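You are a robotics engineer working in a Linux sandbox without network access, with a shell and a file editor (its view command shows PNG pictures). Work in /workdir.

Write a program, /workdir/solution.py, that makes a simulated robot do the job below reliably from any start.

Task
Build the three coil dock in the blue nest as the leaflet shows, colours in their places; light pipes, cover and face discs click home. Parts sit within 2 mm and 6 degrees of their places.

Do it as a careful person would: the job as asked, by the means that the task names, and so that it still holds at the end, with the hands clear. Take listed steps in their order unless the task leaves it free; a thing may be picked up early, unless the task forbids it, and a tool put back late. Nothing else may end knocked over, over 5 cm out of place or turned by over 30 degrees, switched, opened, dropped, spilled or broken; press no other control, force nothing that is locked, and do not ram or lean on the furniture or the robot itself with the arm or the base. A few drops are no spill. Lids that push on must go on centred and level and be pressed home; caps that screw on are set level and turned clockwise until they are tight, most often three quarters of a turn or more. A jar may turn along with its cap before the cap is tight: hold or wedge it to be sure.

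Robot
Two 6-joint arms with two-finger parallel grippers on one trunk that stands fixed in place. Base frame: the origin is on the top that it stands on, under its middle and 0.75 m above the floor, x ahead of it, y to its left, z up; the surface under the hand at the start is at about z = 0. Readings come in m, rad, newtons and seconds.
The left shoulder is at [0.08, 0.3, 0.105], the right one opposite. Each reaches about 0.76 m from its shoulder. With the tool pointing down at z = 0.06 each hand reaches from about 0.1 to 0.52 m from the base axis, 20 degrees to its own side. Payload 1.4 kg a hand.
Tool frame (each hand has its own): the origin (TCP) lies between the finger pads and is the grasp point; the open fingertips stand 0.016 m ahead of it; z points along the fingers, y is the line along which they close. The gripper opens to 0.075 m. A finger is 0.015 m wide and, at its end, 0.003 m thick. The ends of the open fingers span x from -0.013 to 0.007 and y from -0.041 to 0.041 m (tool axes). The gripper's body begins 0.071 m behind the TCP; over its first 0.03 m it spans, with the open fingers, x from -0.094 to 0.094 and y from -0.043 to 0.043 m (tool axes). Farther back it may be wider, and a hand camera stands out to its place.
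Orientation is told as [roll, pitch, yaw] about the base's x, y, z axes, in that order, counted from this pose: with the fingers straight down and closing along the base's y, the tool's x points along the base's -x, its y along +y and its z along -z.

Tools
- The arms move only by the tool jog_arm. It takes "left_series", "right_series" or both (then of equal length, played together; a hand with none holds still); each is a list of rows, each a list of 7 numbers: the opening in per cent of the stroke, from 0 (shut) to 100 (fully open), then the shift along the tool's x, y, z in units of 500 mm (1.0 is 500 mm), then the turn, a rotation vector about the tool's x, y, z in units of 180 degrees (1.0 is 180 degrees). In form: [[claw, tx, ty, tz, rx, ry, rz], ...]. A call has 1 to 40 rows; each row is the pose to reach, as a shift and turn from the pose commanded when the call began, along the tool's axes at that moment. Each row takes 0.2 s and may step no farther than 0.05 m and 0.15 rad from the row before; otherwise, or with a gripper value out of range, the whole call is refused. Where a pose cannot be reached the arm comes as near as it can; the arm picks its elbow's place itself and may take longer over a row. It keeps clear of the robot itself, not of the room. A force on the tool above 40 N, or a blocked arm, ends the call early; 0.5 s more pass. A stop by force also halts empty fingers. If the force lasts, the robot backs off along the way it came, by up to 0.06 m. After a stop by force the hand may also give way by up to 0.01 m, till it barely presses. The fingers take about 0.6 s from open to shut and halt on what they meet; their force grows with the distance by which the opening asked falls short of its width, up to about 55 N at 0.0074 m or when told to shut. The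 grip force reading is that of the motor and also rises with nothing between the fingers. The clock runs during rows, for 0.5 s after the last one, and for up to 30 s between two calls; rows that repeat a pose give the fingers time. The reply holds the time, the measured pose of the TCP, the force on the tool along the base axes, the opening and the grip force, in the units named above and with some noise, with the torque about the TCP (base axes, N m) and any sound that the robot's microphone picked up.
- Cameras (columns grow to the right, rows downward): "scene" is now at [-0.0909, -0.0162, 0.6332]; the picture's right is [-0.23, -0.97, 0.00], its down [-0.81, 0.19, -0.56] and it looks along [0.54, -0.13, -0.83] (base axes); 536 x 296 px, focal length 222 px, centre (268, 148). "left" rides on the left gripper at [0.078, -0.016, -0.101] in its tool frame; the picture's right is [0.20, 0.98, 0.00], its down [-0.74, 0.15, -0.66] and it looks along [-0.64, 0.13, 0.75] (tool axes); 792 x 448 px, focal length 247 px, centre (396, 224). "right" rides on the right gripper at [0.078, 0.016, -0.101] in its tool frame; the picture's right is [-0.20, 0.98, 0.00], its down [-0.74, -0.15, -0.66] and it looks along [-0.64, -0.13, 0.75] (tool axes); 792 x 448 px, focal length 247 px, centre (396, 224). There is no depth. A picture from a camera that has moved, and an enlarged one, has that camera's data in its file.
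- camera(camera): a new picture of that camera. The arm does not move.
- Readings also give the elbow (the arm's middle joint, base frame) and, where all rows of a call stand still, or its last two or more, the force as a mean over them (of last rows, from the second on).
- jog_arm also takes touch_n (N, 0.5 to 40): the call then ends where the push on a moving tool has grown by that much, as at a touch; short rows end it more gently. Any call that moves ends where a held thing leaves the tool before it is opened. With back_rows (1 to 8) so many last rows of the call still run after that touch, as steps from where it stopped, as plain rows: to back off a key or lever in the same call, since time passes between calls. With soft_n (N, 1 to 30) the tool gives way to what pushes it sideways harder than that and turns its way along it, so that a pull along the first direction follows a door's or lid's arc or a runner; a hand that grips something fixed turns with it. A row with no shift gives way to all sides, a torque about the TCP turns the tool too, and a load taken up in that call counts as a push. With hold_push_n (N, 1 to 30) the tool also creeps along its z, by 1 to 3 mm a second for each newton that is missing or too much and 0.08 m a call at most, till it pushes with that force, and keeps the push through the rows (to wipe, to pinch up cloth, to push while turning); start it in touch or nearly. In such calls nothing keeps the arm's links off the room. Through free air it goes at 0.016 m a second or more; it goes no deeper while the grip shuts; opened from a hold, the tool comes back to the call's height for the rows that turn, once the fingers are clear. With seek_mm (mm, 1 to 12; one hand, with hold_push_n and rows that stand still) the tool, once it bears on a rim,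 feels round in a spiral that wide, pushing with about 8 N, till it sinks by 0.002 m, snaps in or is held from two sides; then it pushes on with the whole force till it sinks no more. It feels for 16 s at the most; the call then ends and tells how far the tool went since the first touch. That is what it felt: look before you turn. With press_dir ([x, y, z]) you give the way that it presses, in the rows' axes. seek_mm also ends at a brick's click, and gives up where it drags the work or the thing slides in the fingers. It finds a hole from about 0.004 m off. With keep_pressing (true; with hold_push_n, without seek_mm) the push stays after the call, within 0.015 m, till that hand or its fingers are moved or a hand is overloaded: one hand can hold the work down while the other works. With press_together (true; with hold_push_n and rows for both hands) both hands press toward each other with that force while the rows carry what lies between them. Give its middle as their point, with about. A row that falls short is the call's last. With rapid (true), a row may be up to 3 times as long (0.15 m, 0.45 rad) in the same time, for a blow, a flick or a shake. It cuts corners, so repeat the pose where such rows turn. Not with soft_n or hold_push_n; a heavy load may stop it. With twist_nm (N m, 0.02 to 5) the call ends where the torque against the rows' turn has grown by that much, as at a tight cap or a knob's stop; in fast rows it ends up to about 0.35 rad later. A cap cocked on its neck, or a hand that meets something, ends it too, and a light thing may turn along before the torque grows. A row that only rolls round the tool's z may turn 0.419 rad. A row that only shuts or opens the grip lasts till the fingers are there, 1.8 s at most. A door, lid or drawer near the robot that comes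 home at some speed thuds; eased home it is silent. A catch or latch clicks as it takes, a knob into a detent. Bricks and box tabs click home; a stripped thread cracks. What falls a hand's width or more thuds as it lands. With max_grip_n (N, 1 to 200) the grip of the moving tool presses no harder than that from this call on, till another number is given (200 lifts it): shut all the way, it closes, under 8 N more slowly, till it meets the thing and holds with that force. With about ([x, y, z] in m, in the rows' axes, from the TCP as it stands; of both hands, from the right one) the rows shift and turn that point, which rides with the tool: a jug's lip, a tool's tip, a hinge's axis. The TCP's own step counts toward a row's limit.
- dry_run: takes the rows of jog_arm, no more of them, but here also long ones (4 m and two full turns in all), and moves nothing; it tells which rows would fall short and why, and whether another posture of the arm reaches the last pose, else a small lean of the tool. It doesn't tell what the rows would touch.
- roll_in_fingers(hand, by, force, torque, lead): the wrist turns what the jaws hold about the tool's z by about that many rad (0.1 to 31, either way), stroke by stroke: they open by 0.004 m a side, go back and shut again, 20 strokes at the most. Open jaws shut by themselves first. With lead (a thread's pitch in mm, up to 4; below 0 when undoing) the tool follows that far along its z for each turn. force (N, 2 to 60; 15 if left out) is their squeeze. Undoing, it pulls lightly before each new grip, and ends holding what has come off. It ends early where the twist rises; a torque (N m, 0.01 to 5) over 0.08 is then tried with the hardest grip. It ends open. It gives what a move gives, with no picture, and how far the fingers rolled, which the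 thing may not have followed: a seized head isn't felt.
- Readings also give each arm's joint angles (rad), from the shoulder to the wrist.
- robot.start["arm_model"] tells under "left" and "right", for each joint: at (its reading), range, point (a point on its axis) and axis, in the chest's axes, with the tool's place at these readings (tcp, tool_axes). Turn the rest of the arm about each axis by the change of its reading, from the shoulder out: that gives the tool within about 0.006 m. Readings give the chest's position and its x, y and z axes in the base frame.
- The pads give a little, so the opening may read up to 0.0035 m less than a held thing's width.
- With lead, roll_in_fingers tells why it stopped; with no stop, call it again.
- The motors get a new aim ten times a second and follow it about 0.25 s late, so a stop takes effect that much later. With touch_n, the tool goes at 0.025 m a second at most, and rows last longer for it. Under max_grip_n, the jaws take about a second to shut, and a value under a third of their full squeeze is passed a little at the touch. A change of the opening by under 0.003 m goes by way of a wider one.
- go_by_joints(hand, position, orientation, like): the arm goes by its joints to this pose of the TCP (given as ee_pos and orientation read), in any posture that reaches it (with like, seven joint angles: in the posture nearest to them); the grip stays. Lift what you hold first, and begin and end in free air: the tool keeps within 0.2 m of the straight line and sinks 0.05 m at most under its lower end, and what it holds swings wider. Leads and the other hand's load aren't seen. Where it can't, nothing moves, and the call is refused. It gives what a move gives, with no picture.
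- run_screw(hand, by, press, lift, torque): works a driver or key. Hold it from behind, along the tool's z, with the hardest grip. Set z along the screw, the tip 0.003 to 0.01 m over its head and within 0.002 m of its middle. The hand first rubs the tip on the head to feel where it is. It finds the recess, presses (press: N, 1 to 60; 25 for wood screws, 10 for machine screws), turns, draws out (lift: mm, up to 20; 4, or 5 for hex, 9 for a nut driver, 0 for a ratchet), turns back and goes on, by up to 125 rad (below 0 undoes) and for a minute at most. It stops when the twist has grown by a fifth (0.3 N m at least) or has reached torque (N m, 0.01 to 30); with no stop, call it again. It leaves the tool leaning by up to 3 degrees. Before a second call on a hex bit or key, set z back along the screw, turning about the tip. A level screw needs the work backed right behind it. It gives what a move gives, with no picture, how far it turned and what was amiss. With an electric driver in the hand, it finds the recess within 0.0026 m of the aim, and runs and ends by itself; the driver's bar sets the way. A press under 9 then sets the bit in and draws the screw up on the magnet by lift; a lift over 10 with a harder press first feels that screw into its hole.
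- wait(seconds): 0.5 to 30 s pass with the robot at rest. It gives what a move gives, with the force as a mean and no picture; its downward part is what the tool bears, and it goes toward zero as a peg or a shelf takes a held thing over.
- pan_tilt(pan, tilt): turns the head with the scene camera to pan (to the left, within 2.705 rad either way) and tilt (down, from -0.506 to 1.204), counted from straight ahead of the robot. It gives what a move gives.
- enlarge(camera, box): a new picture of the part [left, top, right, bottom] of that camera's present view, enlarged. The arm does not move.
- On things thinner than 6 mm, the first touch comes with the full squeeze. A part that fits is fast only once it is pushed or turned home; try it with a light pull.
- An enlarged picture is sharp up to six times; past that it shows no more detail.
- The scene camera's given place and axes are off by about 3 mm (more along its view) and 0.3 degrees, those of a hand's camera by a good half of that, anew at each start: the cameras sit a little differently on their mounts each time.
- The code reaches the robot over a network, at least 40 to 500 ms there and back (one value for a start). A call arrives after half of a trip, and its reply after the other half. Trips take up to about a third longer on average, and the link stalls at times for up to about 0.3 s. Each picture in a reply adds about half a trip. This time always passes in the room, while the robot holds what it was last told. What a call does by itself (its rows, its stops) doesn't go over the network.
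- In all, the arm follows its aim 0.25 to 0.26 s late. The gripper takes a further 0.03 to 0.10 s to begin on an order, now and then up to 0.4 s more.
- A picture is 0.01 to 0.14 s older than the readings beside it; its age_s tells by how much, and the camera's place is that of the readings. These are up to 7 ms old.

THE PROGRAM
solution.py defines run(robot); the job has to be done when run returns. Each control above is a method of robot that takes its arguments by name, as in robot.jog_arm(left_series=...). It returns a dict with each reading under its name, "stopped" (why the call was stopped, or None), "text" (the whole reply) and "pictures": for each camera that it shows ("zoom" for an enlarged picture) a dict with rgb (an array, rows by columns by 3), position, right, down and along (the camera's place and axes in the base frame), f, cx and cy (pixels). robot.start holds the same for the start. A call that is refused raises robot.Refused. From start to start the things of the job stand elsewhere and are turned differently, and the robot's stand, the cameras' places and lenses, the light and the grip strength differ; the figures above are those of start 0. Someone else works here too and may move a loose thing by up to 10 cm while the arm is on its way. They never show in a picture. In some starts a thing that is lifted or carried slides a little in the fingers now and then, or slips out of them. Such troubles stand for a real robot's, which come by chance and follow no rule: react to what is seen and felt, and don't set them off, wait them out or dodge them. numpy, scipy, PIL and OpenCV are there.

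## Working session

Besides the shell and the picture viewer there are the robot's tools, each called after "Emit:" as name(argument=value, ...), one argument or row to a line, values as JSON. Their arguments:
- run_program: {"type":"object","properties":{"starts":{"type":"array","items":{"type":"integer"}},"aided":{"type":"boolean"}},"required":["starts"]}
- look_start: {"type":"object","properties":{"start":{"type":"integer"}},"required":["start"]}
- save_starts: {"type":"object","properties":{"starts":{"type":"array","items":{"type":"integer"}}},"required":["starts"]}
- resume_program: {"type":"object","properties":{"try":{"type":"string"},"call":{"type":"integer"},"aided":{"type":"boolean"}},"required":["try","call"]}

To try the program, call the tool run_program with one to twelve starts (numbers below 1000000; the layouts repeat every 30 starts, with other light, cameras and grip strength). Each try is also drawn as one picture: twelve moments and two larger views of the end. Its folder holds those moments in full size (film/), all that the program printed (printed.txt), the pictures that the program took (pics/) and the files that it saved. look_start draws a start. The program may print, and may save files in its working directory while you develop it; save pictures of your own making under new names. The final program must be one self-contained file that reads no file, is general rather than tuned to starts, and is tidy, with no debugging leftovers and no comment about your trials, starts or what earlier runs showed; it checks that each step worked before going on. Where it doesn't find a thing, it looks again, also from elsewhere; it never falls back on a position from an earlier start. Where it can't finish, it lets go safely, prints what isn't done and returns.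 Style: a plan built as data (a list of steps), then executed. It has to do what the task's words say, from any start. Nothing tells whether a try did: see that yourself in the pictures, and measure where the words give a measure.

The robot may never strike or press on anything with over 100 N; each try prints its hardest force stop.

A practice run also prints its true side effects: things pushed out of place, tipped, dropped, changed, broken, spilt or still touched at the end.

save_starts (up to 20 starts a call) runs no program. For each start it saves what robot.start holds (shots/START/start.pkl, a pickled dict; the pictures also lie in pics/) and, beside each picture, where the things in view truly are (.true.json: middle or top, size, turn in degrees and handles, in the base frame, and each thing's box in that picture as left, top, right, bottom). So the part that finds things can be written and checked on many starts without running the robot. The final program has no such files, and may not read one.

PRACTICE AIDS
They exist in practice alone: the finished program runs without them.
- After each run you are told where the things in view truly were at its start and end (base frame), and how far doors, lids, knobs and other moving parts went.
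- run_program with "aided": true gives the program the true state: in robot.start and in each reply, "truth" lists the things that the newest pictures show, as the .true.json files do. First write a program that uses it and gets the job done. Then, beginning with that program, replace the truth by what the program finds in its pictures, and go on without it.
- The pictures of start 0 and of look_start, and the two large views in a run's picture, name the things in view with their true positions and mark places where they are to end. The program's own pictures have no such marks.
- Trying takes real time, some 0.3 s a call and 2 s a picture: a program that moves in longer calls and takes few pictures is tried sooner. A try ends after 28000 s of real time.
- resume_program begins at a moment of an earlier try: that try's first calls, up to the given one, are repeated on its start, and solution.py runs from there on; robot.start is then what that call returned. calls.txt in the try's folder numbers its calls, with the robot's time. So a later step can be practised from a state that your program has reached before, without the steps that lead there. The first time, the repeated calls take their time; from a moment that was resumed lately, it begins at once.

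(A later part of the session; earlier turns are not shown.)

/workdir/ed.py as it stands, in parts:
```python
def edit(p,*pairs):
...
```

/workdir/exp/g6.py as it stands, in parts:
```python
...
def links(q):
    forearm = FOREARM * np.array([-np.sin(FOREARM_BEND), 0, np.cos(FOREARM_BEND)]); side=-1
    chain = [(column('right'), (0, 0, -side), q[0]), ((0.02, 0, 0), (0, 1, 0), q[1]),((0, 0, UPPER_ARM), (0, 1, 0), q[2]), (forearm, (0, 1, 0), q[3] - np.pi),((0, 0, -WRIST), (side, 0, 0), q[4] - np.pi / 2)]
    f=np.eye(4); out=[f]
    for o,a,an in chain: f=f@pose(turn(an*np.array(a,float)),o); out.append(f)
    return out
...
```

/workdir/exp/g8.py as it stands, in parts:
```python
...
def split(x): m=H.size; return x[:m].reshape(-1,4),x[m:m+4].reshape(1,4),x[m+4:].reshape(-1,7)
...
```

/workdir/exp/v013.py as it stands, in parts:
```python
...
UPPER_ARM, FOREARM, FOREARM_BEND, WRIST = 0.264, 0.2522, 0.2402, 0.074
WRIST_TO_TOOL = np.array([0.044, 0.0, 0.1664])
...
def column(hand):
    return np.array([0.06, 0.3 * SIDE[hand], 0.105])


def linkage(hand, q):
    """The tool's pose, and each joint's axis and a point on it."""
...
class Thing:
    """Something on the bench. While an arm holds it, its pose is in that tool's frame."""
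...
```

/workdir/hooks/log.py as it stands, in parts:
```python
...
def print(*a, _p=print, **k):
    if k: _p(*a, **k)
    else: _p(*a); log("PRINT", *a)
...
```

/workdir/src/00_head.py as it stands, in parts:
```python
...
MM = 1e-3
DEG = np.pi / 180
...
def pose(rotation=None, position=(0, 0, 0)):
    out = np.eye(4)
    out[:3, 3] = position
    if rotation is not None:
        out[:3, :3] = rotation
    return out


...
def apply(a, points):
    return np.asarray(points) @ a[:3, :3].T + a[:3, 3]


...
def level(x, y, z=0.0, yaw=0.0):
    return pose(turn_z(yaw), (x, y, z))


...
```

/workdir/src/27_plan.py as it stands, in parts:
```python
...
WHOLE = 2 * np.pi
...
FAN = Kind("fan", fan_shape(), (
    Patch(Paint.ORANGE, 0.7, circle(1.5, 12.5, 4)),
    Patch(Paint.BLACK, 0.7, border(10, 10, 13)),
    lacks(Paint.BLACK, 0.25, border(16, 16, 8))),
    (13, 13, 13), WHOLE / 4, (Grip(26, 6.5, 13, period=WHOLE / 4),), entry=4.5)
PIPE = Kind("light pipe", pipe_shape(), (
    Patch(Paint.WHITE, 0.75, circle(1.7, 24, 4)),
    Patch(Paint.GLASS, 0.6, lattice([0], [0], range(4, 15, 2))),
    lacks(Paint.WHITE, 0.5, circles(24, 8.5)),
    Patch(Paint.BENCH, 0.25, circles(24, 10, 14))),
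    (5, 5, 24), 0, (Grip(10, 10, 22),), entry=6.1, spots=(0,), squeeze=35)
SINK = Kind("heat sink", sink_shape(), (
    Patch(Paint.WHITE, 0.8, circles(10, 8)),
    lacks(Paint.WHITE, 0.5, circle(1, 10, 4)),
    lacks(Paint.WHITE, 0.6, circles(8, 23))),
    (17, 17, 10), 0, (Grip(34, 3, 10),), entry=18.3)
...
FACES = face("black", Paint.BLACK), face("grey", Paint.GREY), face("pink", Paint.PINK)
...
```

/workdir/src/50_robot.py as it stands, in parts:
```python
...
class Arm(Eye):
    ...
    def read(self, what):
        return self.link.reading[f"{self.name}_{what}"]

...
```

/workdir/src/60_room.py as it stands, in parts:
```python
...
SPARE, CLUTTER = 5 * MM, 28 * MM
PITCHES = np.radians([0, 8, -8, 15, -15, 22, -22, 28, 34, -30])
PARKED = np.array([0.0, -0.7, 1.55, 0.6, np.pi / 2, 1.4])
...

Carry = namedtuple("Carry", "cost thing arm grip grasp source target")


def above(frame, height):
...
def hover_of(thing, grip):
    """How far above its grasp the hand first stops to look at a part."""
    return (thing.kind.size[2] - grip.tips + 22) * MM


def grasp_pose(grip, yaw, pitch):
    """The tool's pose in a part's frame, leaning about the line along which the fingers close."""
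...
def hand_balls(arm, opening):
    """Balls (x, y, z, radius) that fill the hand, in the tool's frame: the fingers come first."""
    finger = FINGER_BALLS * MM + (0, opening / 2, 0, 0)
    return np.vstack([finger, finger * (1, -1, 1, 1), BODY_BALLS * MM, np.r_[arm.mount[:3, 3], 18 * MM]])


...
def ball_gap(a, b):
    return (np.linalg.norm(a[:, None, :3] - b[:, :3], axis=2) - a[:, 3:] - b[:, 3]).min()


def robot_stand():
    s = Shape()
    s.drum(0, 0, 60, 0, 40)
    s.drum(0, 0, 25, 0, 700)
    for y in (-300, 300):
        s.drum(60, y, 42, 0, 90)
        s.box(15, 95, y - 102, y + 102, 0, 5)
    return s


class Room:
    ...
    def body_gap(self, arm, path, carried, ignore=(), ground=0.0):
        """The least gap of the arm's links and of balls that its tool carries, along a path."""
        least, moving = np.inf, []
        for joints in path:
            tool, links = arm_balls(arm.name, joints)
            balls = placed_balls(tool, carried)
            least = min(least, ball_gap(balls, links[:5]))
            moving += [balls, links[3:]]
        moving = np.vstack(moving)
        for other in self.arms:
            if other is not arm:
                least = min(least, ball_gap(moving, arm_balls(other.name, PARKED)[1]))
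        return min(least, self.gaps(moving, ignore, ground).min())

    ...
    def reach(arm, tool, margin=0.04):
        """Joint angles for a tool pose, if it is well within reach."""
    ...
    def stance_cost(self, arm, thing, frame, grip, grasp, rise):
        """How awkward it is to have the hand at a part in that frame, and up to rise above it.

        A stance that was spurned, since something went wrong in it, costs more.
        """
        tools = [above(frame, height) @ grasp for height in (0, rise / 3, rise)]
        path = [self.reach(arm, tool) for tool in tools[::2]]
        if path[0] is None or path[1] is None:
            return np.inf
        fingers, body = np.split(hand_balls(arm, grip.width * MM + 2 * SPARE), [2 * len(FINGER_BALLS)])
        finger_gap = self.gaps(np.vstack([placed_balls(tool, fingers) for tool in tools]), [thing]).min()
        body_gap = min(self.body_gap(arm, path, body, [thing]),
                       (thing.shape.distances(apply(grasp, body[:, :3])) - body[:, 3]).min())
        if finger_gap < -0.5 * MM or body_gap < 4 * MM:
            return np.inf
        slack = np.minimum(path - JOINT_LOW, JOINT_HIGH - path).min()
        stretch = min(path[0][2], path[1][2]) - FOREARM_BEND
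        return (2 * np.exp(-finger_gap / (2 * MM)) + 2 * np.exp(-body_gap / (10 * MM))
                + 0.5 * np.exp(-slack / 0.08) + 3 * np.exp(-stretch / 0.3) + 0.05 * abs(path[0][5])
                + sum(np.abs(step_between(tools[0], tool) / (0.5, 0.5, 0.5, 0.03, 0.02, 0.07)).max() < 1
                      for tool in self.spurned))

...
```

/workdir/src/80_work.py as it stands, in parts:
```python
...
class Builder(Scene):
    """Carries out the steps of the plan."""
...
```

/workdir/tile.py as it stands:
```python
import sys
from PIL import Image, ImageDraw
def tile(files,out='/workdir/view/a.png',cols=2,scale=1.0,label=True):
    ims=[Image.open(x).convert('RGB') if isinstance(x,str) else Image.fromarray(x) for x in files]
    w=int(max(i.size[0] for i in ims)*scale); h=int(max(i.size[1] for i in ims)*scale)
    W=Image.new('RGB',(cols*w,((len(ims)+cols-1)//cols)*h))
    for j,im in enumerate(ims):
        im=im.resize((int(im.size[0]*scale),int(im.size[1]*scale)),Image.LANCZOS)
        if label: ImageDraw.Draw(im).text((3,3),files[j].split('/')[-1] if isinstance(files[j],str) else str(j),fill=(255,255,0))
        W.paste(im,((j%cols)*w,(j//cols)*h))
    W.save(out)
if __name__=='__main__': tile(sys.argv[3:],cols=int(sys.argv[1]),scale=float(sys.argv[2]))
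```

View /workdir/runs/020_start100/film.png

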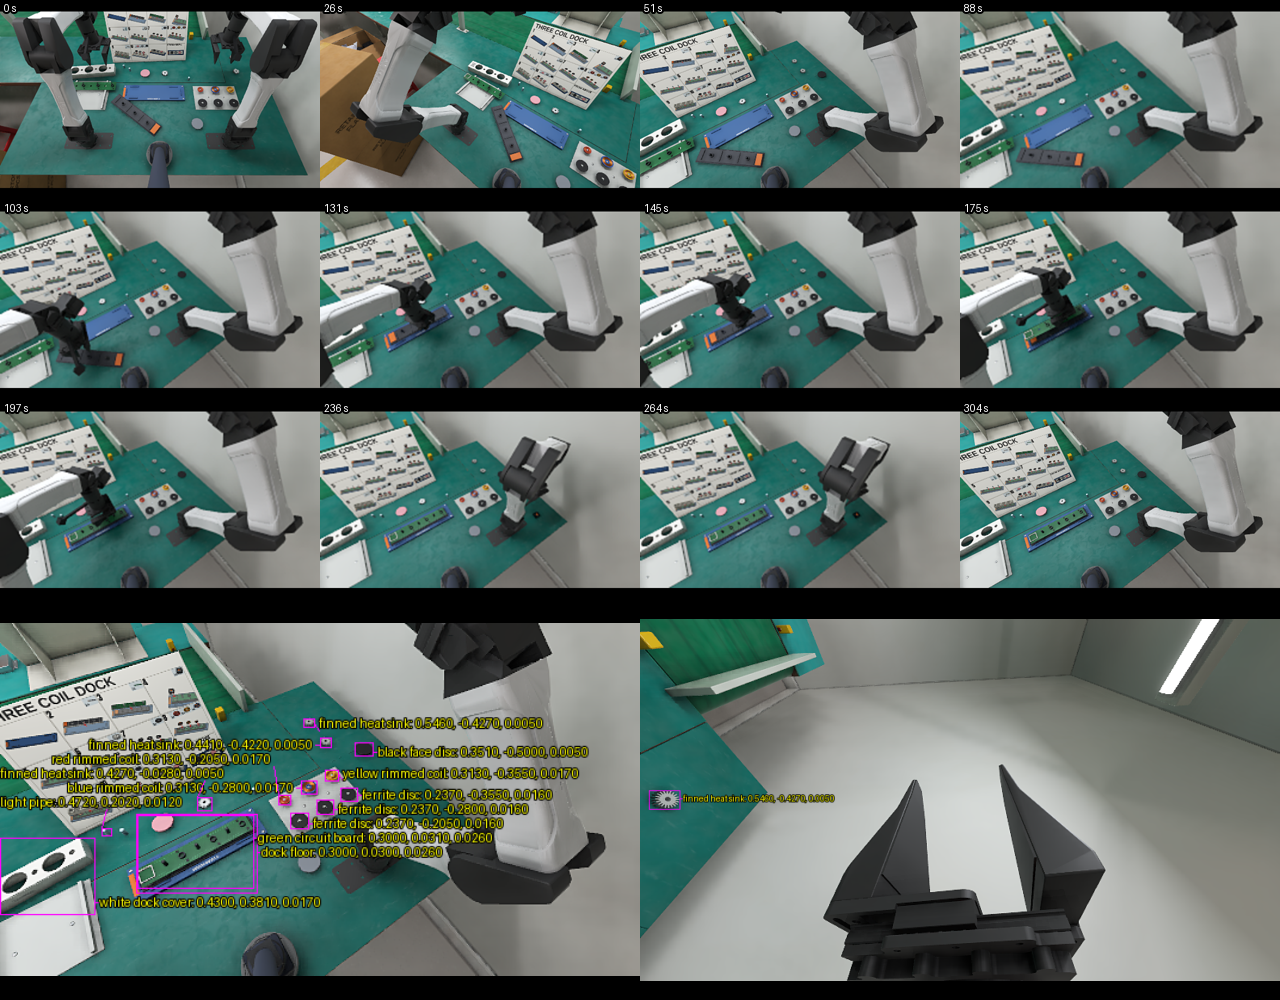

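```bash
cd /workdir
cat dev.py | head -80; cat /tmp/w.py; cat ed.py
```

```text
import glob,pickle,sys,time
for _f in sorted(glob.glob('/workdir/src/*.py')): exec(compile(open(_f).read(),_f,'exec'))
sys.path.insert(0,'/workdir')
from tile import tile
np.set_printoptions(precision=3,suppress=True,linewidth=200)
def overlay(fitter,where,gamma=0.7,only=None):
    out=[]
    seen={id(p):r for p,r in fitter.seen(where)}
    for p in fitter.pictures:
        if only is not None and not only(p): continue
        im=(255*(p.rgb/255.)**gamma).astype('uint8').copy()
        if id(p) in seen:
            for u,v in p.project(apply(where,seen[id(p)][:,:3])):
                cv2.circle(im,(int((u-.5)*16),int((v-.5)*16)),14,(255,0,0),-1,cv2.LINE_AA,4)
        out.append(im)
    return out
def rectify(pics,where,x0,x1,y0,y1,z,ppm=5,gamma=0.7):
    X,Y=np.meshgrid(np.arange(x0,x1,1/ppm),np.arange(y1,y0,-1/ppm)); P=apply(where,np.stack([X,Y,X*0+z],-1)*MM)
    out=np.zeros(X.shape+(3,))
    for p in sorted(pics,key=lambda p:p.f):
        px=p.project(P); m=p.inside(px,1); out[m]=p.colours(px)[m]
    out=(255*(out/255)**gamma).astype('uint8')
    for x in range(int(np.ceil(x0/10))*10,int(x1),10):
        u=int((x-x0)*ppm); cv2.line(out,(u,0),(u,6),(255,255,0)); 
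        if x%20==0: cv2.putText(out,str(x),(u-10,18),0,0.35,(255,255,0))
    for y in range(int(np.ceil(y0/10))*10,int(y1),10):
        v=int((y1-y)*ppm); cv2.line(out,(0,v),(6,v),(255,255,0)); cv2.putText(out,str(y),(8,v+4),0,0.35,(255,255,0))
    return out
def shape_fit(make,params,views,free,reach=(1.0,0.6,0.4,0.3,0.2,0.2,0.2),sig=2.0):
    """views: list of [pictures, where, blinds]; joint fit of poses and shape params"""
    params=dict(params); p0=dict(params); n=len(free)
    for w in reach:
        A=np.eye(n)/sig**2; b=np.array([(p0[k]-params[k])/sig**2 for k in free]); keep=[]
        for v in views:
            pics,where,bl=v; sh=make(**params); F=Fitter(pics,sh,bl); eye=inverse(where)[:3,3]
            def allrows(s):
                s.hides=lambda pts,e,grow=0:np.zeros(len(pts),bool); s.edges=[e*np.r_[np.ones(12),0] for e in s.edges]; return s.samples(eye)
            base=allrows(make(**params)); D=[]
            for k in free:
                r=allrows(make(**{**params,k:params[k]+1e-6})); 
                if len(r)!=len(base): r=allrows(make(**{**params,k:params[k]-1e-6})); D.append((base[:,:3]-r[:,:3])/1e-6)
                else: D.append((r[:,:3]-base[:,:3])/1e-6)
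            D=np.array(D); index={tuple(r):i for i,r in enumerate(base)}
            Hh=np.zeros((6+n,6+n)); g=np.zeros(6+n)
            for pic,rows,pull,miss,trust,sigma in F.matches(where,w*MM):
                i=[index[tuple(r)] for r in rows]
                J=np.c_[pull,np.einsum('knj,nj->nk',D[:,i],pull[:,3:])]; wt=trust/(sigma+.5)**2
                Hh+=(J*wt[:,None]).T@J; g+=J.T@(wt*miss)
            Hp=Hh[:6,:6]+np.linalg.inv(spread_of(.03,.03,.005,.005)); K=np.linalg.solve(Hp,np.c_[Hh[:6,6:],g[:6]])
            A+=Hh[6:,6:]-Hh[6:,:6]@K[:,:n]; b+=g[6:]-Hh[6:,:6]@K[:,n]; keep.append(K)
        d=np.linalg.solve(A,b)
        for k,x in zip(free,d): params[k]+=x
        for v,K in zip(views,keep): v[1]=moved(v[1],K[:,n]-K[:,:n]@d)
    sd=np.sqrt(np.diag(np.linalg.inv(A)))
    print(' '.join('%s=%.2f(%.2f)'%(k,params[k],s) for k,s in zip(free,sd)))
    return params
def pics_of(s): return [Picture(s['full'])]+[Picture(z) for z in s['zoom']]
def unraw(d):
    T=d['pose']; return Picture(dict(rgb=cv2.imdecode(d['png'],1),f=d['f'],cx=d['c'][0],cy=d['c'][1],right=T[:3,0],down=T[:3,1],along=T[:3,2],position=T[:3,3]))
def save(im,name='a'): cv2.imwrite('/workdir/view/%s.png'%name,np.clip(im,0,255).astype('uint8')[...,::-1])
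KINDS = {"dock floor": FLOOR, "green circuit board": BOARD, "small fan": FAN, "light pipe": PIPE, "finned heat sink": SINK, "ferrite disc": FERRITE, "blue rimmed coil": COILS[0], "yellow rimmed coil": COILS[1], "red rimmed coil": COILS[2], "white dock cover": COVER, "black face disc": FACES[0], "grey face disc": FACES[1], "pink face disc": FACES[2]}
def truth_things(T):
    out=[]
    for t in T:
        k=KINDS.get(t['name'])
        if k: out.append((k,level(*t["centre"][:2], t["centre"][2] - .016 if k is FLOOR else t["foot_top_z"][0], t["yaw"] * DEG),t['tilt']))
    f=[w[:3,3] for k,w,_ in out if k is FERRITE]
    if len(f)==3: out.append((NEST,level(f[0][0]+.063,max(p[1] for p in f)+.235,0,-90*DEG),0))
    return out
def surveys():
    for f in sorted(glob.glob('/workdir/runs/*/survey.pkl')): yield f.split('/')[-2],pickle.load(open(f,'rb'))
def sightings(pattern='011*',kind=None):
    for f in sorted(glob.glob('/workdir/runs/%s/ov/*.pkl'%pattern)):
        d=pickle.load(open(f,'rb'))
        if kind and not d['kind'].endswith(kind): continue
        d['name']=f.split('/')[-3].replace('_start','_')+':'+f[-7:-4]; d['pictures']=[unraw(p) for p in d['pics']]; B=[]
        for b in d['blinds']:
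            s=Shape()
            if isinstance(b[0],np.ndarray): s=Balls(b[0])
            else: s.solids=[Hull(h,[]) for h in b[0]]+[Drum(x[:2],*x[2:]) for x in b[1]] if len(b)==3 else [Hull(x[0],[Drum(*h) for h in x[1]]) if len(x)==2 else Drum(*x) for x in b[0]]
exec(open('/workdir/dev.py').read())
class R:
    class Refused(Exception): pass
R.start=pickle.load(open('/workdir/shots/9/start.pkl','rb')); B=Builder(R)
B.things.append(Thing(NEST,level(.3,.23,0,-np.pi/2)))
B.things.append(Thing(LEAFLET,level(.51,.26,0,0)))
B.room.fence(np.array([0,-.4]),np.array([.73,.8]))
Arm.joints=property(lambda s:s.q)
for a in B.arms: a.q=PARKED.copy()
step=PLAN[5]
for r in (.062,.068,.074,.085,.1):
  out=[]
  for ang in range(-120,121,30):
    t=Thing(PIPE,level(.06+r*np.cos(ang*DEG),.3+r*np.sin(ang*DEG))); B.things.append(t)
    c=B.room.carry(t,t.pose,B.seat_of(step),.02)
    s='-'
    if c:
        tool=above(c.source,hover_of(t,c.grip))@c.grasp; q=joints_for(c.arm.name,tool); c.arm.q=PARKED.copy(); c.arm.opening=.04
        w=B.room.way(c.arm,q); s='%s%.1f/%d%s'%(c.arm.name[0],c.cost,np.arcsin(-c.grasp[2,0])/DEG,'' if w else ' NOWAY')
    out.append(s); B.things.remove(t)
  print(r,out)
def edit(p,*pairs):
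    p='/workdir/'+p; s=open(p).read()
    for a,b in pairs:
        if isinstance(a,tuple):
            i=s.index(a[0]); j=s.index(a[1],i) if a[1] else len(s); s=s[:i]+b+s[j:]
        else:
            assert a in s,(p,a)
            s=s.replace(a,b)
    open(p,'w').write(s)
```

```bash
cd /workdir && python - <<'E'
import json,glob,numpy as np
for s in range(30):
    seen={}
    for f in glob.glob('shots/%d/pics/*.true.json'%s)+glob.glob('shots/%d/*.true.json'%s):
        d=json.load(open(f)); d=d['things'] if isinstance(d,dict) else d
        for t in d:
            m=t.get('middle')
            if m: seen[(t['name'],round(m[0],2),round(m[1],2))]=m
    o=[]
    for (n,x,y),m in seen.items():
        r=min(np.hypot(m[0]-.06,m[1]-.3),np.hypot(m[0]-.06,m[1]+.3))
        if any(k in n for k in('ferrite','coil')): continue
        if r<.16 or r>.52 or m[0]<.12: o.append('%s(%.3f,%.3f) r=%.2f'%(n.split()[-2][:5]+n.split()[-1][:4],m[0],m[1],r))
    print(s,len(seen),*o)
E
```

```text
0 0
1 0
2 0
3 0
4 0
5 0
6 0
7 0
8 0
9 0
10 0
11 0
12 0
13 0
14 0
15 0
16 0
17 0
18 0
19 0
20 0
21 0
22 0
23 0
24 0
25 0
26 0
27 0
28 0
29 0
```

```bash
cd /workdir && ls shots/3 shots/3/pics; head -c 600 $(ls shots/3/pics/*scene.true.json); python - <<'E'
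import json,glob,numpy as np
for s in range(30):
    seen={}
    for f in glob.glob('/workdir/shots/%d/pics/*.true.json'%s):
        d=json.load(open(f)); d=d['things'] if isinstance(d,dict) else d
        for t in d:
            m=t.get('centre')
            if m: seen[(t['name'],round(m[0],2),round(m[1],2))]=m
    o=[]
    for (n,x,y),m in seen.items():
        r=min(np.hypot(m[0]-.06,m[1]-.3),np.hypot(m[0]-.06,m[1]+.3))
        if any(k in n for k in('ferrite','coil')): continue
        if r<.16 or r>.52 or m[0]<.12: o.append('%s(%.3f,%.3f) r=%.2f'%(n.split()[-2][:5]+n.split()[-1][:4],m[0],m[1],r))
    print(s,len(seen),*o)
E
```

```text
shots/3:
pics
start.pkl

shots/3/pics:
000_left.json
000_left.png
000_left.true.json
000_right.json
000_right.png
000_right.true.json
000_scene.json
000_scene.png
000_scene.true.json
{"time_s": 0.0, "things": [{"name": "dock floor", "centre": [0.225, 0.195, 0.026], "size": [0.27, 0.058, 0.032], "yaw": 87.0, "tilt": 1, "foot_top_z": [0.01, 0.042], "box": [177, 125, 269, 156]}, {"name": "green circuit board", "centre": [0.307, 0.457, 0.018], "size": [0.26, 0.049, 0.009], "yaw": -89.0, "tilt": 0, "foot_top_z": [0.014, 0.023], "box": [109, 98, 191, 118]}, {"name": "small fan", "centre": [0.417, -0.328, 0.007], "size": [0.026, 0.026, 0.013], "yaw": 52.0, "tilt": 0, "foot_top_z": [0.0, 0.013], "box": [387, 105, 400, 116]}, {"name": "finned heat sink", "centre": [0.415, 0.104, 0.0 16 facedisc(0.171,-0.201) r=0.15
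1 16 heatsink(0.602,-0.262) r=0.54 dockcove(0.560,0.552) r=0.56
2 16 dockfloo(0.189,0.357) r=0.14 facedisc(0.151,-0.203) r=0.13
3 16 heatsink(0.069,-0.103) r=0.20
4 16
5 16 smallfan(0.583,-0.339) r=0.52 facedisc(0.131,-0.231) r=0.10
6 16 heatsink(0.178,0.206) r=0.15 heatsink(0.079,0.155) r=0.15 lightpipe(0.555,0.008) r=0.57
7 16 smallfan(0.157,-0.220) r=0.13 heatsink(0.539,-0.028) r=0.55
8 16 facedisc(0.155,-0.257) r=0.10
9 16 heatsink(0.092,-0.059) r=0.24 facedisc(0.592,0.018) r=0.60
10 16 facedisc(0.135,-0.169) r=0.15
11 16
12 16 smallfan(0.074,-0.149) r=0.15 heatsink(0.095,0.059) r=0.24 dockcove(0.496,0.642) r=0.55 facedisc(0.587,-0.066) r=0.58
13 16 facedisc(0.051,-0.099) r=0.20
14 16 heatsink(0.560,-0.510) r=0.54 heatsink(0.089,-0.465) r=0.17 facedisc(0.478,-0.670) r=0.56
15 16 dockcove(0.545,0.655) r=0.60 facedisc(0.177,-0.242) r=0.13
16 16 smallfan(0.142,-0.178) r=0.15 dockcove(0.622,0.414) r=0.57
17 16 heatsink(0.151,-0.181) r=0.15 heatsink(0.202,-0.310) r=0.14 heatsink(0.446,-0.705) r=0.56 facedisc(0.105,-0.530) r=0.23
18 16
19 16 lightpipe(0.594,-0.072) r=0.58 dockcove(0.503,0.687) r=0.59
20 16
21 16 smallfan(0.158,-0.271) r=0.10 facedisc(0.166,-0.193) r=0.15
22 16 heatsink(0.067,-0.477) r=0.18 lightpipe(0.173,-0.236) r=0.13
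23 16 dockfloo(0.195,0.355) r=0.15 heatsink(0.038,-0.173) r=0.13 facedisc(0.138,-0.433) r=0.15
24 16 heatsink(0.095,0.056) r=0.25
25 16 smallfan(0.147,-0.417) r=0.15 heatsink(0.186,-0.320) r=0.13 facedisc(0.513,-0.641) r=0.57
26 16 heatsink(0.136,-0.237) r=0.10 dockcove(0.485,0.624) r=0.53
27 16
28 16
29 16
```

```bash
cd /workdir && python - <<'E'
from ed import edit
edit('src/60_room.py',
("PITCHES = np.radians([0, 8, -8, 15, -15, 22, -22, 28, 34, -30])","PITCHES = np.radians([0, 8, -8, 15, -15, 22, -22, 28, 34, -30, 40, -38, 45, -45])"),
("""

Carry = namedtuple(""","""
# The robot keeps these balls of its hand, whatever the opening, out of rods (ends, radius) of its body.
GUARDED = np.array([(x, side * y, z, radius) for side in (-1, 1) for x, y, z, radius in (
    (6, 42, -1, -1), (-20, 39, -9, 4), (-2, 52, -53, 9), (-48, 31, -60, 30), (-85, 53, -64, 7),
    (-69, 22, -102, 29), (-44, 21, -118, 38), (82, 20, -144, 16))]) * MM
GUARDS = np.array([(60, -372, 37, 60, -228, 37, 50), (60, 228, 37, 60, 372, 37, 50),
                   (3, 0, 0, 3, 0, 35, 57), (35, 0, 20, -75, 0, 300, 30)]) * MM

Carry = namedtuple("""),
("def robot_stand():",'''def guard_gap(arm, joints):
    """How far the hand is from where the robot would refuse to take it, for fear of meeting itself."""
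    tool, _, points = linkage(arm.name, joints - arm.errors[0])
    rods = np.vstack([GUARDS, np.r_[points[1], points[2], 54 * MM]])
    offsets, spans = apply(tool, GUARDED[:, :3])[:, None] - rods[:, :3], rods[:, 3:6] - rods[:, :3]
    shares = ((offsets * spans).sum(2) / (spans ** 2).sum(1)).clip(0, 1)
    return (np.linalg.norm(offsets - shares[..., None] * spans, axis=2) - rods[:, 6] - GUARDED[:, 3:]).min()


def robot_stand():'''),
("least = min(least, ball_gap(balls, links[:5]))","least = min(least, ball_gap(balls, links[:5]), guard_gap(arm, joints))"),
("""        path = [self.reach(arm, tool) for tool in tools[::2]]
        if path[0] is None or path[1] is None:
            return np.inf""","""        path = [self.reach(arm, tool) for tool in tools]
        if any(joints is None for joints in path):
            return np.inf"""),
("stretch = min(path[0][2], path[1][2]) - FOREARM_BEND","stretch = min(path[0][2], path[-1][2]) - FOREARM_BEND"),
)
E
cat > /tmp/map.py <<'E'
exec(open('/workdir/dev.py').read())
class R:
    class Refused(Exception): pass
R.start=pickle.load(open('/workdir/shots/9/start.pkl','rb')); B=Builder(R)
arm=B.arms[0]
def best(kind,x,y,yaw=0):
    t=Thing(kind,level(x,y,0,yaw)); B.things.append(t); b=(np.inf,0)
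    for pitch in PITCHES:
        for grip in kind.grips[-1:]:
            base=2.5*(pitch/.5)**2
            if base>b[0]: continue
            for a in np.arange(0,WHOLE-.01,grip.period or 15*DEG):
                b=min(b,(base+B.room.stance_cost(arm,t,t.pose,grip,grasp_pose(grip,a,pitch),hover_of(t,grip)),pitch))
    B.things.remove(t); return b
if __name__=='__main__':
  for kind in (PIPE,SINK,FACES[0],FAN):
    print(kind.name)
    for y in np.arange(.3,.481,.03):
        print('%.2f'%y,*['%9s'%('%.1f/%d'%(c,round(p/DEG)) if c<99 else '-') for x in np.r_[.0,.03,.06,.09,.105,.12,.135,.15,.17] for c,p in [best(kind,x,y,.3)]],flush=True)
    print('far',*['%.2f:%s'%(r,'%.1f/%d'%(c,round(p/DEG)) if c<99 else '-') for r in np.arange(.52,.68,.02) for c,p in [best(kind,.06+r,.3,.3)]])
E
time python /tmp/map.py
```

```text
light pipe
0.30         -         -         -         -         -         -         -   7.2/-45   2.8/-22
0.33         -         -         -         -         -         -         -   5.8/-38   1.9/-15
0.36         -         -         -         -         -         -   7.2/-45   4.0/-30    0.9/-8
0.39   5.4/-38         -         -         -   7.5/-45   5.5/-38   2.1/-15    0.9/-8     0.3/0
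0.42     0.6/0   2.6/-22   2.8/-22   2.6/-22   2.1/-15     1.0/0     0.3/0     0.2/0     0.1/0
0.45     0.3/0    0.8/-8   1.2/-15     0.7/0     0.5/0     0.2/0     0.2/0     0.1/0     0.1/0
0.48     0.1/0     0.1/0     0.2/0     0.1/0     0.1/0     0.1/0     0.1/0     0.1/0     0.1/0
far 0.52:1.3/-15 0.54:1.8/-15 0.56:2.9/28 0.58:3.9/34 0.60:4.5/34 0.62:5.5/40 0.64:6.9/45 0.66:- 0.68:-
heat sink
0.30         -         -         -         -         -         -         -   7.4/-45   4.2/-30
0.33         -         -         -         -         -         -         -   6.1/-38   2.4/-15
0.36         -         -         -         -         -         -   7.4/-45   4.3/-30    1.3/-8
0.39   5.9/-38         -         -         -   7.6/-45   5.8/-38   2.7/-22    1.3/-8     0.8/0
0.42     1.1/0   3.0/-22   3.7/-30   2.9/-22   2.4/-15     1.6/0     0.8/0     0.7/0     0.5/0
0.45     0.7/0    1.3/-8   1.6/-15     1.2/0    1.0/-8     0.6/0     0.6/0     0.5/0     0.5/0
0.48     0.5/0     0.6/0     0.6/0     0.6/0     0.5/0     0.5/0     0.5/0     0.5/0     0.5/0
far 0.52:1.4/-8 0.54:2.0/-15 0.56:2.9/-22 0.58:4.2/34 0.60:4.6/34 0.62:5.8/40 0.64:7.3/45 0.66:- 0.68:-
black face disc
0.30         -         -         -         -         -         -         -   7.1/-45   3.9/-30
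0.33         -         -         -         -         -         -         -   6.9/-45   2.0/-15
0.36         -         -         -         -         -         -   7.1/-45   4.1/-30    1.0/-8
0.39   5.4/-38         -         -         -   7.3/-45   5.5/-38   2.4/-22    1.0/-8     0.4/0
0.42     0.7/0   2.8/-22   3.5/-30   2.7/-22   2.6/-22     1.1/0     0.4/0     0.3/0     0.2/0
0.45     0.3/0    0.9/-8   1.2/-15     0.8/0     0.6/0     0.3/0     0.2/0     0.2/0     0.1/0
0.48     0.2/0     0.2/0     0.2/0     0.2/0     0.2/0     0.2/0     0.1/0     0.1/0     0.1/0
far 0.52:1.1/-8 0.54:1.7/-15 0.56:2.7/-22 0.58:3.9/34 0.60:4.3/34 0.62:5.5/40 0.64:6.9/45 0.66:- 0.68:-
fan
0.30         -         -         -         -         -         -         -   7.5/-45   5.3/-38
0.33         -         -         -         -         -         -         -   6.9/-45   3.6/-30
0.36         -         -         -         -         -         -   7.3/-45   5.3/-38   3.4/-30
0.39         -         -         -         -         -   5.8/-38   4.1/-30   3.5/-30     0.7/0
0.42   2.3/-22   2.7/-22   5.8/-38         -   2.1/-15     1.1/0    1.2/-8    1.0/-8     0.4/0
0.45    0.9/-8   1.2/-15   1.5/-15   1.3/-15     0.7/0     0.3/0     0.2/0     0.2/0     0.2/0
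0.48     0.3/0    0.4/-8    0.5/-8     0.3/0     0.2/0     0.1/0     0.1/0     0.1/0     0.1/0
far 0.52:1.8/22 0.54:2.2/22 0.56:3.0/28 0.58:4.0/34 0.60:5.3/40 0.62:5.7/40 0.64:7.1/45 0.66:- 0.68:-
real	0m37.761s
user	0m37.777s
sys	0m0.052s
```

```bash
cd /workdir && cat > /tmp/m2.py <<'E'
__name__='x'
exec(open('/tmp/map.py').read())
def probe(kind,x,y):
    t=Thing(kind,level(x,y)); out=[]
    for pitch in np.radians([0,-8,-15,-22,-30,-38,-45,-52,-60,15,22,30,38,45]):
        b=(-99,0,0,0)
        for a in np.arange(0,WHOLE,7.5*DEG):
            tool=t.pose@grasp_pose(kind.grips[-1],a,pitch); q=B.room.reach(arm,tool)
            if q is None: continue
            b=max(b,(guard_gap(arm,q)/MM,a/DEG,B.room.body_gap(arm,[q],hand_balls(arm,.02)[50:])/MM,np.linalg.norm(apply(tool,-WRIST_TO_TOOL)[:2]-column('left')[:2])/MM))
        out.append('%d:%.0f(y%.0f b%.0f)'%(round(pitch/DEG),*b[:3]))
    print(x,y,*out)
for x,y in((.133,.336),(.123,.339),(.125,.3),(.135,.3),(.12,.37),(.07,.41)): probe(PIPE,x,y)
E
python /tmp/m2.py; grep -n "light pipe" runs/020_start99/log.txt | head -8 | cut -c1-200; grep things runs/020_start99/log.txt | cut -c1-900
```

```text
0.133 0.336 0:-19(y75 b-19) -8:-19(y82 b-19) -15:-18(y330 b-18) -22:-16(y322 b-16) -30:-11(y30 b-11) -38:-2(y30 b-4) -45:4(y30 b3) -52:9(y22 b9) -60:13(y15 b-7) 15:-18(y352 b-27) 22:-24(y52 b-32) 30:-36(y322 b-46) 38:-47(y337 b-53) 45:-99(y0 b0)
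0.123 0.339 0:-21(y345 b-21) -8:-21(y337 b-21) -15:-21(y330 b-21) -22:-21(y322 b-21) -30:-15(y30 b-19) -38:-7(y30 b-11) -45:-2(y22 b-6) -52:2(y15 b-0) -60:7(y15 b-6) 15:-21(y0 b-32) 22:-28(y7 b-35) 30:-40(y97 b-50) 38:-99(y0 b0) 45:-99(y0 b0)
0.125 0.3 0:-28(y52 b-30) -8:-28(y307 b-28) -15:-27(y300 b-27) -22:-27(y68 b-27) -30:-19(y0 b-24) -38:-11(y0 b-17) -45:-5(y0 b-10) -52:1(y0 b-3) -60:7(y0 b-7) 15:-26(y330 b-36) 22:-38(y307 b-53) 30:-47(y60 b-60) 38:-99(y0 b0) 45:-99(y0 b0)
0.135 0.3 0:-23(y315 b-23) -8:-22(y307 b-22) -15:-20(y300 b-20) -22:-19(y292 b-19) -30:-13(y0 b-17) -38:-5(y0 b-10) -45:1(y0 b-3) -52:7(y0 b5) -60:12(y0 b-7) 15:-21(y37 b-34) 22:-27(y337 b-33) 30:-40(y292 b-48) 38:-99(y0 b0) 45:-99(y0 b0)
0.12 0.37 0:-13(y0 b-13) -8:-12(y352 b-12) -15:-10(y352 b-10) -22:-8(y345 b-8) -30:-7(y37 b-9) -38:-1(y30 b-3) -45:5(y30 b5) -52:9(y22 b9) -60:12(y22 b-6) 15:-17(y15 b-19) 22:-19(y15 b-28) 30:-28(y345 b-36) 38:-37(y352 b-41) 45:-99(y0 b0)
0.07 0.41 0:-15(y45 b-15) -8:-13(y45 b-13) -15:-11(y82 b-11) -22:-2(y82 b-2) -30:5(y75 b5) -38:9(y75 b9) -45:9(y75 b9) -52:10(y75 b10) -60:11(y75 b-7) 15:-16(y45 b-16) 22:-12(y52 b-12) 30:-17(y60 b-24) 38:-27(y30 b-27) 45:-34(y135 b-34)
21:[23 74s]   try scene light pipe [0.4  0.02] yaw 0 0.90
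22:[23 75s]   try scene light pipe [0.19 0.15] yaw 0 0.90
23:[23 76s]   try scene light pipe [0.39 0.79] yaw 0 0.56
24:[23 78s]   try scene light pipe [0.38 0.77] yaw 0 0.56
25:[23 79s]   try scene light pipe [0.37 0.74] yaw 0 0.56
26:[23 81s]   try scene light pipe [0.37 0.76] yaw 0 0.57
27:[23 82s]   try scene light pipe [0.33 0.03] yaw 0 0.91
61:[23 123s]   see#19 scene light pipe  FAIL 0.56 n=105 r(-0.3 0.0 0.0) t(-0.7 -3.8 0.7) cpu 0.2
[59 203s]   things [('leaflet', 0.52, 0.31), ('nest', 0.3, 0.24), ('cover', 0.44, 0.52), ('floor', 0.16, 0.56), ('board', 0.31, 0.56), ('ferrite', 0.24, -0.08), ('ferrite', 0.24, -0.0), ('ferrite', 0.24, -0.15), ('fan', 0.17, -0.06), ('pink fa', 0.45, -0.28), ('grey fa', 0.59, 0.03), ('heat si', 0.37, -0.23), ('heat si', 0.09, -0.06), ('yellow ', 0.32, -0.15), ('blue co', 0.32, -0.08), ('heat si', 0.2, 0.21), ('black f', 0.46, 0.01), ('red coi', 0.32, 0.0), ('light p', 0.19, 0.15), ('light p', 0.4, 0.03), ('light p', 0.13, 0.34)]
```

```bash
cd /workdir && for s in 91 94 95 96 97 98 101 102; do echo == $s; grep -E "TAKE|INSERT.*False|PRINT|SETDOWN|PRESS|pop|left the tool" runs/020_start$s/log.txt | sed -E 's/^\[([0-9]+) [0-9]+s\]/\1/' | awk '/TAKE/{t=$0; split($0,a,"pitch "); p=a[2]+0; if (p>=22||p<=-22) {print; t=""}; next} {if(t!="")print t; t=""; print}' | cut -c1-150; done
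```

```text
== 91
61 TAKE board [0.344, 0.452, 0.015] tilt 1 to [0.306, 0.126, 0.022] left cost 0.5 pitch -0 yaw -90 -> -91
85   !! jog_arm stopped in row 3 (left hand): the held thing left the tool; the commanded pose is now the measured one ['stopped in row 3 (left hand):
85 PRINT Trouble: the left arm was stopped: stopped in row 3 (left hand): the held thing left the tool; the commanded pose is now the measured one.
91 TAKE fan [0.391, -0.298, 0.0] tilt 0 to [0.4, 0.04, 0.0] right cost 0.7 pitch -0 yaw -10 -> 150
105 SETDOWN
273 TAKE heat sink [0.604, -0.281, 0.0] tilt 0 to [0.303, 0.048, 0.024] right cost 2.9 pitch 22 yaw 7 -> 59
396 TAKE blue coil [0.309, -0.19, 0.014] tilt 0 to [0.306, 0.195, 0.037] left cost 2.7 pitch -22 yaw 59 -> -107
421 INSERT blue coil False clicks 3/3 r(0.1 0.0 -0.0) t(-0.7 1.4 4.2)
503 TAKE cover [0.577, 0.54, 0.0] tilt 0 to [0.44, 0.2, 0.0] left cost 4.5 pitch 34 yaw -4 -> -90
509 PRINT Trouble: the cover is not where it was seen.
543 TAKE cover [0.531, 0.501, -0.001] tilt 1 to [0.304, 0.123, 0.013] left cost 2.9 pitch 22 yaw -4 -> -91
555   !! jog_arm None ['heard: pop']
559 PRINT Trouble: the dock is not seen clearly.
561 SETDOWN
566 TAKE cover [0.2, 0.11, 0.002] tilt 0 to [0.304, 0.123, 0.013] left cost 1.4 pitch -8 yaw -90 -> -91
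583   !! jog_arm None ['heard: pop']
587 PRINT Trouble: the left arm was stopped: stopped in row 5 (left hand): the force on the tool passed its limit at 43 N (the readings are from after
589 SETDOWN
595 TAKE cover [0.201, 0.125, -0.0] tilt 2 to [0.304, 0.123, 0.013] right cost 1.6 pitch 15 yaw 90 -> 89
601 PRINT Trouble: the cover is not where it was seen.
611 TAKE cover [0.201, 0.046, 0.002] tilt 1 to [0.304, 0.123, 0.013] left cost 0.6 pitch -8 yaw -90 -> 89
636 PRINT Trouble: the left arm was stopped: stopped in row 5 (left hand): the force on the tool passed its limit at 43 N (the readings are from after
638 SETDOWN
645 TAKE cover [0.197, 0.127, -0.0] tilt 2 to [0.304, 0.123, 0.013] left cost 1.6 pitch -8 yaw -90 -> 89
675 PRINT Trouble: the left arm was stopped: stopped in row 7 (left hand): the force on the tool passed its limit at 43 N (the readings are from after
675 PRINT Stopped: gave up after 6 attempts.
677 SETDOWN
686 PRINT Not fitted: cover, black face disc, grey face disc, pink face disc.
== 94
82 TAKE fan [0.429, -0.135, -0.0] tilt 0 to [0.299, 0.342, 0.024] left cost 4.4 pitch -30 yaw -171 -> 90
102 INSERT fan False clicks 0/0 r(-0.6 -0.6 0.2) t(1.1 0.1 2.3)
111 INSERT fan False clicks 0/0 r(-0.2 -0.6 0.5) t(1.4 -0.9 2.6)
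116 INSERT fan False clicks 0/0 r(-0.3 -0.7 0.6) t(1.6 -0.8 2.4)
121 INSERT fan False clicks 0/0 r(-0.5 -0.7 0.5) t(1.4 -0.7 2.6)
121 PRINT Trouble: the fan does not go in.
123 SETDOWN
319 TAKE ferrite [0.239, -0.01, 0.012] tilt 1 to [0.302, 0.296, 0.033] left cost 0.3 pitch -0 yaw -61 -> -75
347 INSERT ferrite False clicks 3/3 r(-12.0 -5.4 -0.6) t(0.1 -0.5 4.7)
517 TAKE black face disc [0.537, -0.213, -0.0] tilt 0 to [0.4, 0.04, 0.0] right cost 1.1 pitch -8 yaw -106 -> -60
528 SETDOWN
569 TAKE grey face disc [0.422, 0.295, -0.0] tilt 0 to [0.301, 0.223, 0.04] left cost 1.0 pitch -0 yaw -1 -> -90
589 PRINT Trouble: no pink face disc is found that an arm can bring.
590 PRINT Trouble: no pink face disc is found that an arm can bring.
591 PRINT Trouble: no pink face disc is found that an arm can bring.
591 PRINT Trouble: no pink face disc is found that an arm can bring.
591 PRINT Trouble: no pink face disc is found that an arm can bring.
591 PRINT Trouble: no pink face disc is found that an arm can bring.
591 PRINT Stopped: gave up after 6 attempts.
593 PRINT Not fitted: pink face disc.
== 95
89 TAKE fan [0.577, -0.351, -0.0] tilt 0 to [0.305, 0.085, 0.024] right cost 2.3 pitch 22 yaw -20 -> 89
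113 INSERT fan False clicks 0/0 r(-6.3 -0.4 -0.7) t(0.3 1.1 2.4)
537 TAKE pink face disc [0.426, -0.514, -0.0] tilt 0 to [0.297, -0.106, 0.04] right cost 1.1 pitch -0 yaw 73 -> 87
568 PRINT The dock is built.
== 96
95 TAKE fan [0.472, 0.006, -0.0] tilt 0 to [0.298, 0.34, 0.024] left cost 1.8 pitch 15 yaw -18 -> -0
115 INSERT fan False clicks 0/0 r(-10.8 0.3 -0.1) t(-0.1 -1.2 2.9)
173 TAKE light pipe [0.552, -0.002, 0.0] tilt 0 to [0.299, 0.109, 0.024] right cost 4.4 pitch 34 yaw 29 -> 59
205 PRINT Trouble: the light pipe does not sit right.
368 TAKE ferrite [0.238, -0.162, 0.013] tilt 1 to [0.299, 0.148, 0.033] left cost 0.8 pitch -8 yaw 45 -> -60
386 INSERT ferrite False clicks 3/3 r(8.0 -9.0 0.6) t(0.3 0.1 4.3)
395   !! jog_arm None ['heard: pop']
401 PRESS light pipe 113 0
522 TAKE black face disc [0.314, -0.296, -0.0] tilt 0 to [0.2, 0.08, 0.0] right cost 0.3 pitch -0 yaw -0 -> -30
532 SETDOWN
533   !! jog_arm stopped in row 17 (right hand): the held thing left the tool; the commanded pose is now the measured one ['stopped in row 17 (right h
533 PRINT Trouble: the right arm was stopped: stopped in row 17 (right hand): the held thing left the tool; the commanded pose is now the measured one
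543 TAKE black face disc [0.331, -0.24, -0.004] tilt 1 to [0.2, 0.08, 0.0] right cost 0.9 pitch 8 yaw -15 -> 75
552 SETDOWN
606 TAKE pink face disc [0.429, 0.181, -0.0] tilt 0 to [0.299, 0.149, 0.039] left cost 1.1 pitch -0 yaw 60 -> -90
633 PRINT The dock is built.
== 97
30 TAKE floor [0.228, 0.381, 0.005] tilt 13 to [0.299, 0.227, 0.01] left cost 0.1 pitch -0 yaw 82 -> -105
35 PRINT Trouble: the floor is not where it was seen.
94 TAKE fan [0.156, -0.219, 0.0] tilt 0 to [0.299, 0.343, 0.024] left cost 3.0 pitch 22 yaw -64 -> -0
254 TAKE heat sink [0.537, -0.03, -0.0] tilt 0 to [0.3, 0.152, 0.023] right cost 3.5 pitch 22 yaw 34 -> 60
400 TAKE yellow coil [0.323, -0.153, 0.01] tilt 1 to [0.301, 0.23, 0.037] left cost 2.4 pitch -8 yaw 61 -> -14
422 INSERT yellow coil False clicks 3/3 r(0.0 -0.0 0.0) t(1.3 1.9 5.8)
484 TAKE black face disc [0.294, -0.289, -0.0] tilt 0 to [0.2, 0.08, 0.0] right cost 0.3 pitch -0 yaw 1 -> -30
494 SETDOWN
556 TAKE pink face disc [0.493, -0.21, -0.0] tilt 0 to [0.302, 0.157, 0.04] right cost 3.0 pitch 22 yaw 16 -> 91
591 PRINT The dock is built.
== 98
503 TAKE pink face disc [0.146, -0.255, -0.0] tilt 0 to [0.291, -0.144, 0.04] right cost 1.8 pitch -8 yaw -15 -> 90
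529 PRINT The dock is built.
== 101
35 TAKE floor [0.192, 0.16, 0.012] tilt 17 to [0.302, -0.07, 0.01] left cost 0.3 pitch -0 yaw -115 -> 45
57 INSERT floor False clicks 0/0 r(-0.2 -0.7 0.2) t(2.6 0.2 1.2)
467 TAKE cover [0.563, 0.317, 0.0] tilt 0 to [0.48, 0.36, 0.0] left cost 1.6 pitch -8 yaw -114 -> 60
473 PRINT Trouble: the cover is not where it was seen.
481 TAKE cover [0.607, 0.329, -0.002] tilt 1 to [0.44, 0.24, 0.0] left cost 4.9 pitch -30 yaw -115 -> 90
495 SETDOWN
535 TAKE black face disc [0.519, -0.527, -0.0] tilt 0 to [0.296, 0.004, 0.041] right cost 2.4 pitch 15 yaw -30 -> 90
547 PRINT Trouble: the fingers did not close on the black face disc.
548 TAKE black face disc [0.517, -0.526, 0.0] tilt 1 to [0.296, 0.004, 0.041] right cost 2.2 pitch -0 yaw 90 -> 90
558 PRINT Trouble: the fingers did not close on the black face disc.
561 TAKE black face disc [0.557, -0.517, -0.001] tilt 2 to [0.296, 0.003, 0.041] right cost 2.9 pitch 22 yaw -30 -> 90
597 PRESS black face disc -72 0
602 TAKE grey face disc [0.112, -0.074, -0.0] tilt 0 to [0.296, -0.07, 0.04] right cost 1.0 pitch -0 yaw 75 -> 90
626 INSERT grey face disc False clicks 5/6 r(-6.6 2.2 0.1) t(-1.1 -2.2 1.3)
640 PRESS grey face disc 2 0
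645 TAKE pink face disc [0.443, -0.325, -0.0] tilt 0 to [0.296, -0.144, 0.04] right cost 1.1 pitch -0 yaw -90 -> 90
674 PRINT The dock is built.
== 102
208 TAKE heat sink [0.498, -0.036, -0.0] tilt 0 to [0.301, 0.227, 0.023] left cost 3.5 pitch 28 yaw -33 -> -45
239 TAKE heat sink [0.288, -0.268, 0.0] tilt 0 to [0.301, 0.153, 0.023] right cost 2.2 pitch -15 yaw 4 -> -60
265 INSERT heat sink False clicks 3/3 r(-0.1 0.5 0.0) t(-0.6 0.1 2.2)
273 INSERT heat sink False clicks 3/3 r(-0.2 0.3 0.0) t(-0.4 -0.1 2.2)
279 INSERT heat sink False clicks 3/3 r(-0.1 0.8 0.0) t(-0.5 -0.1 2.5)
287 INSERT heat sink False clicks 3/3 r(-0.3 0.8 0.0) t(-0.3 -0.2 2.7)
287 PRINT Trouble: the heat sink does not go in.
289 SETDOWN
319 TAKE ferrite [0.234, -0.008, 0.013] tilt 1 to [0.301, 0.299, 0.033] left cost 0.2 pitch -0 yaw -61 -> 74
342 INSERT ferrite False clicks 3/3 r(-8.7 -4.5 -0.3) t(0.1 -0.1 4.5)
486 TAKE cover [0.501, 0.637, -0.0] tilt 0 to [0.44, 0.36, 0.0] left cost 4.8 pitch 34 yaw 84 -> 90
497 SETDOWN
562 TAKE grey face disc [0.585, -0.073, -0.0] tilt 0 to [0.3, 0.226, 0.039] right cost 5.5 pitch 34 yaw 29 -> 89
592 TAKE pink face disc [0.556, -0.225, -0.0] tilt 0 to [0.299, 0.152, 0.04] right cost 3.0 pitch 22 yaw 14 -> 89
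620 PRESS pink face disc 76 0
629 PRINT The dock is built.
```

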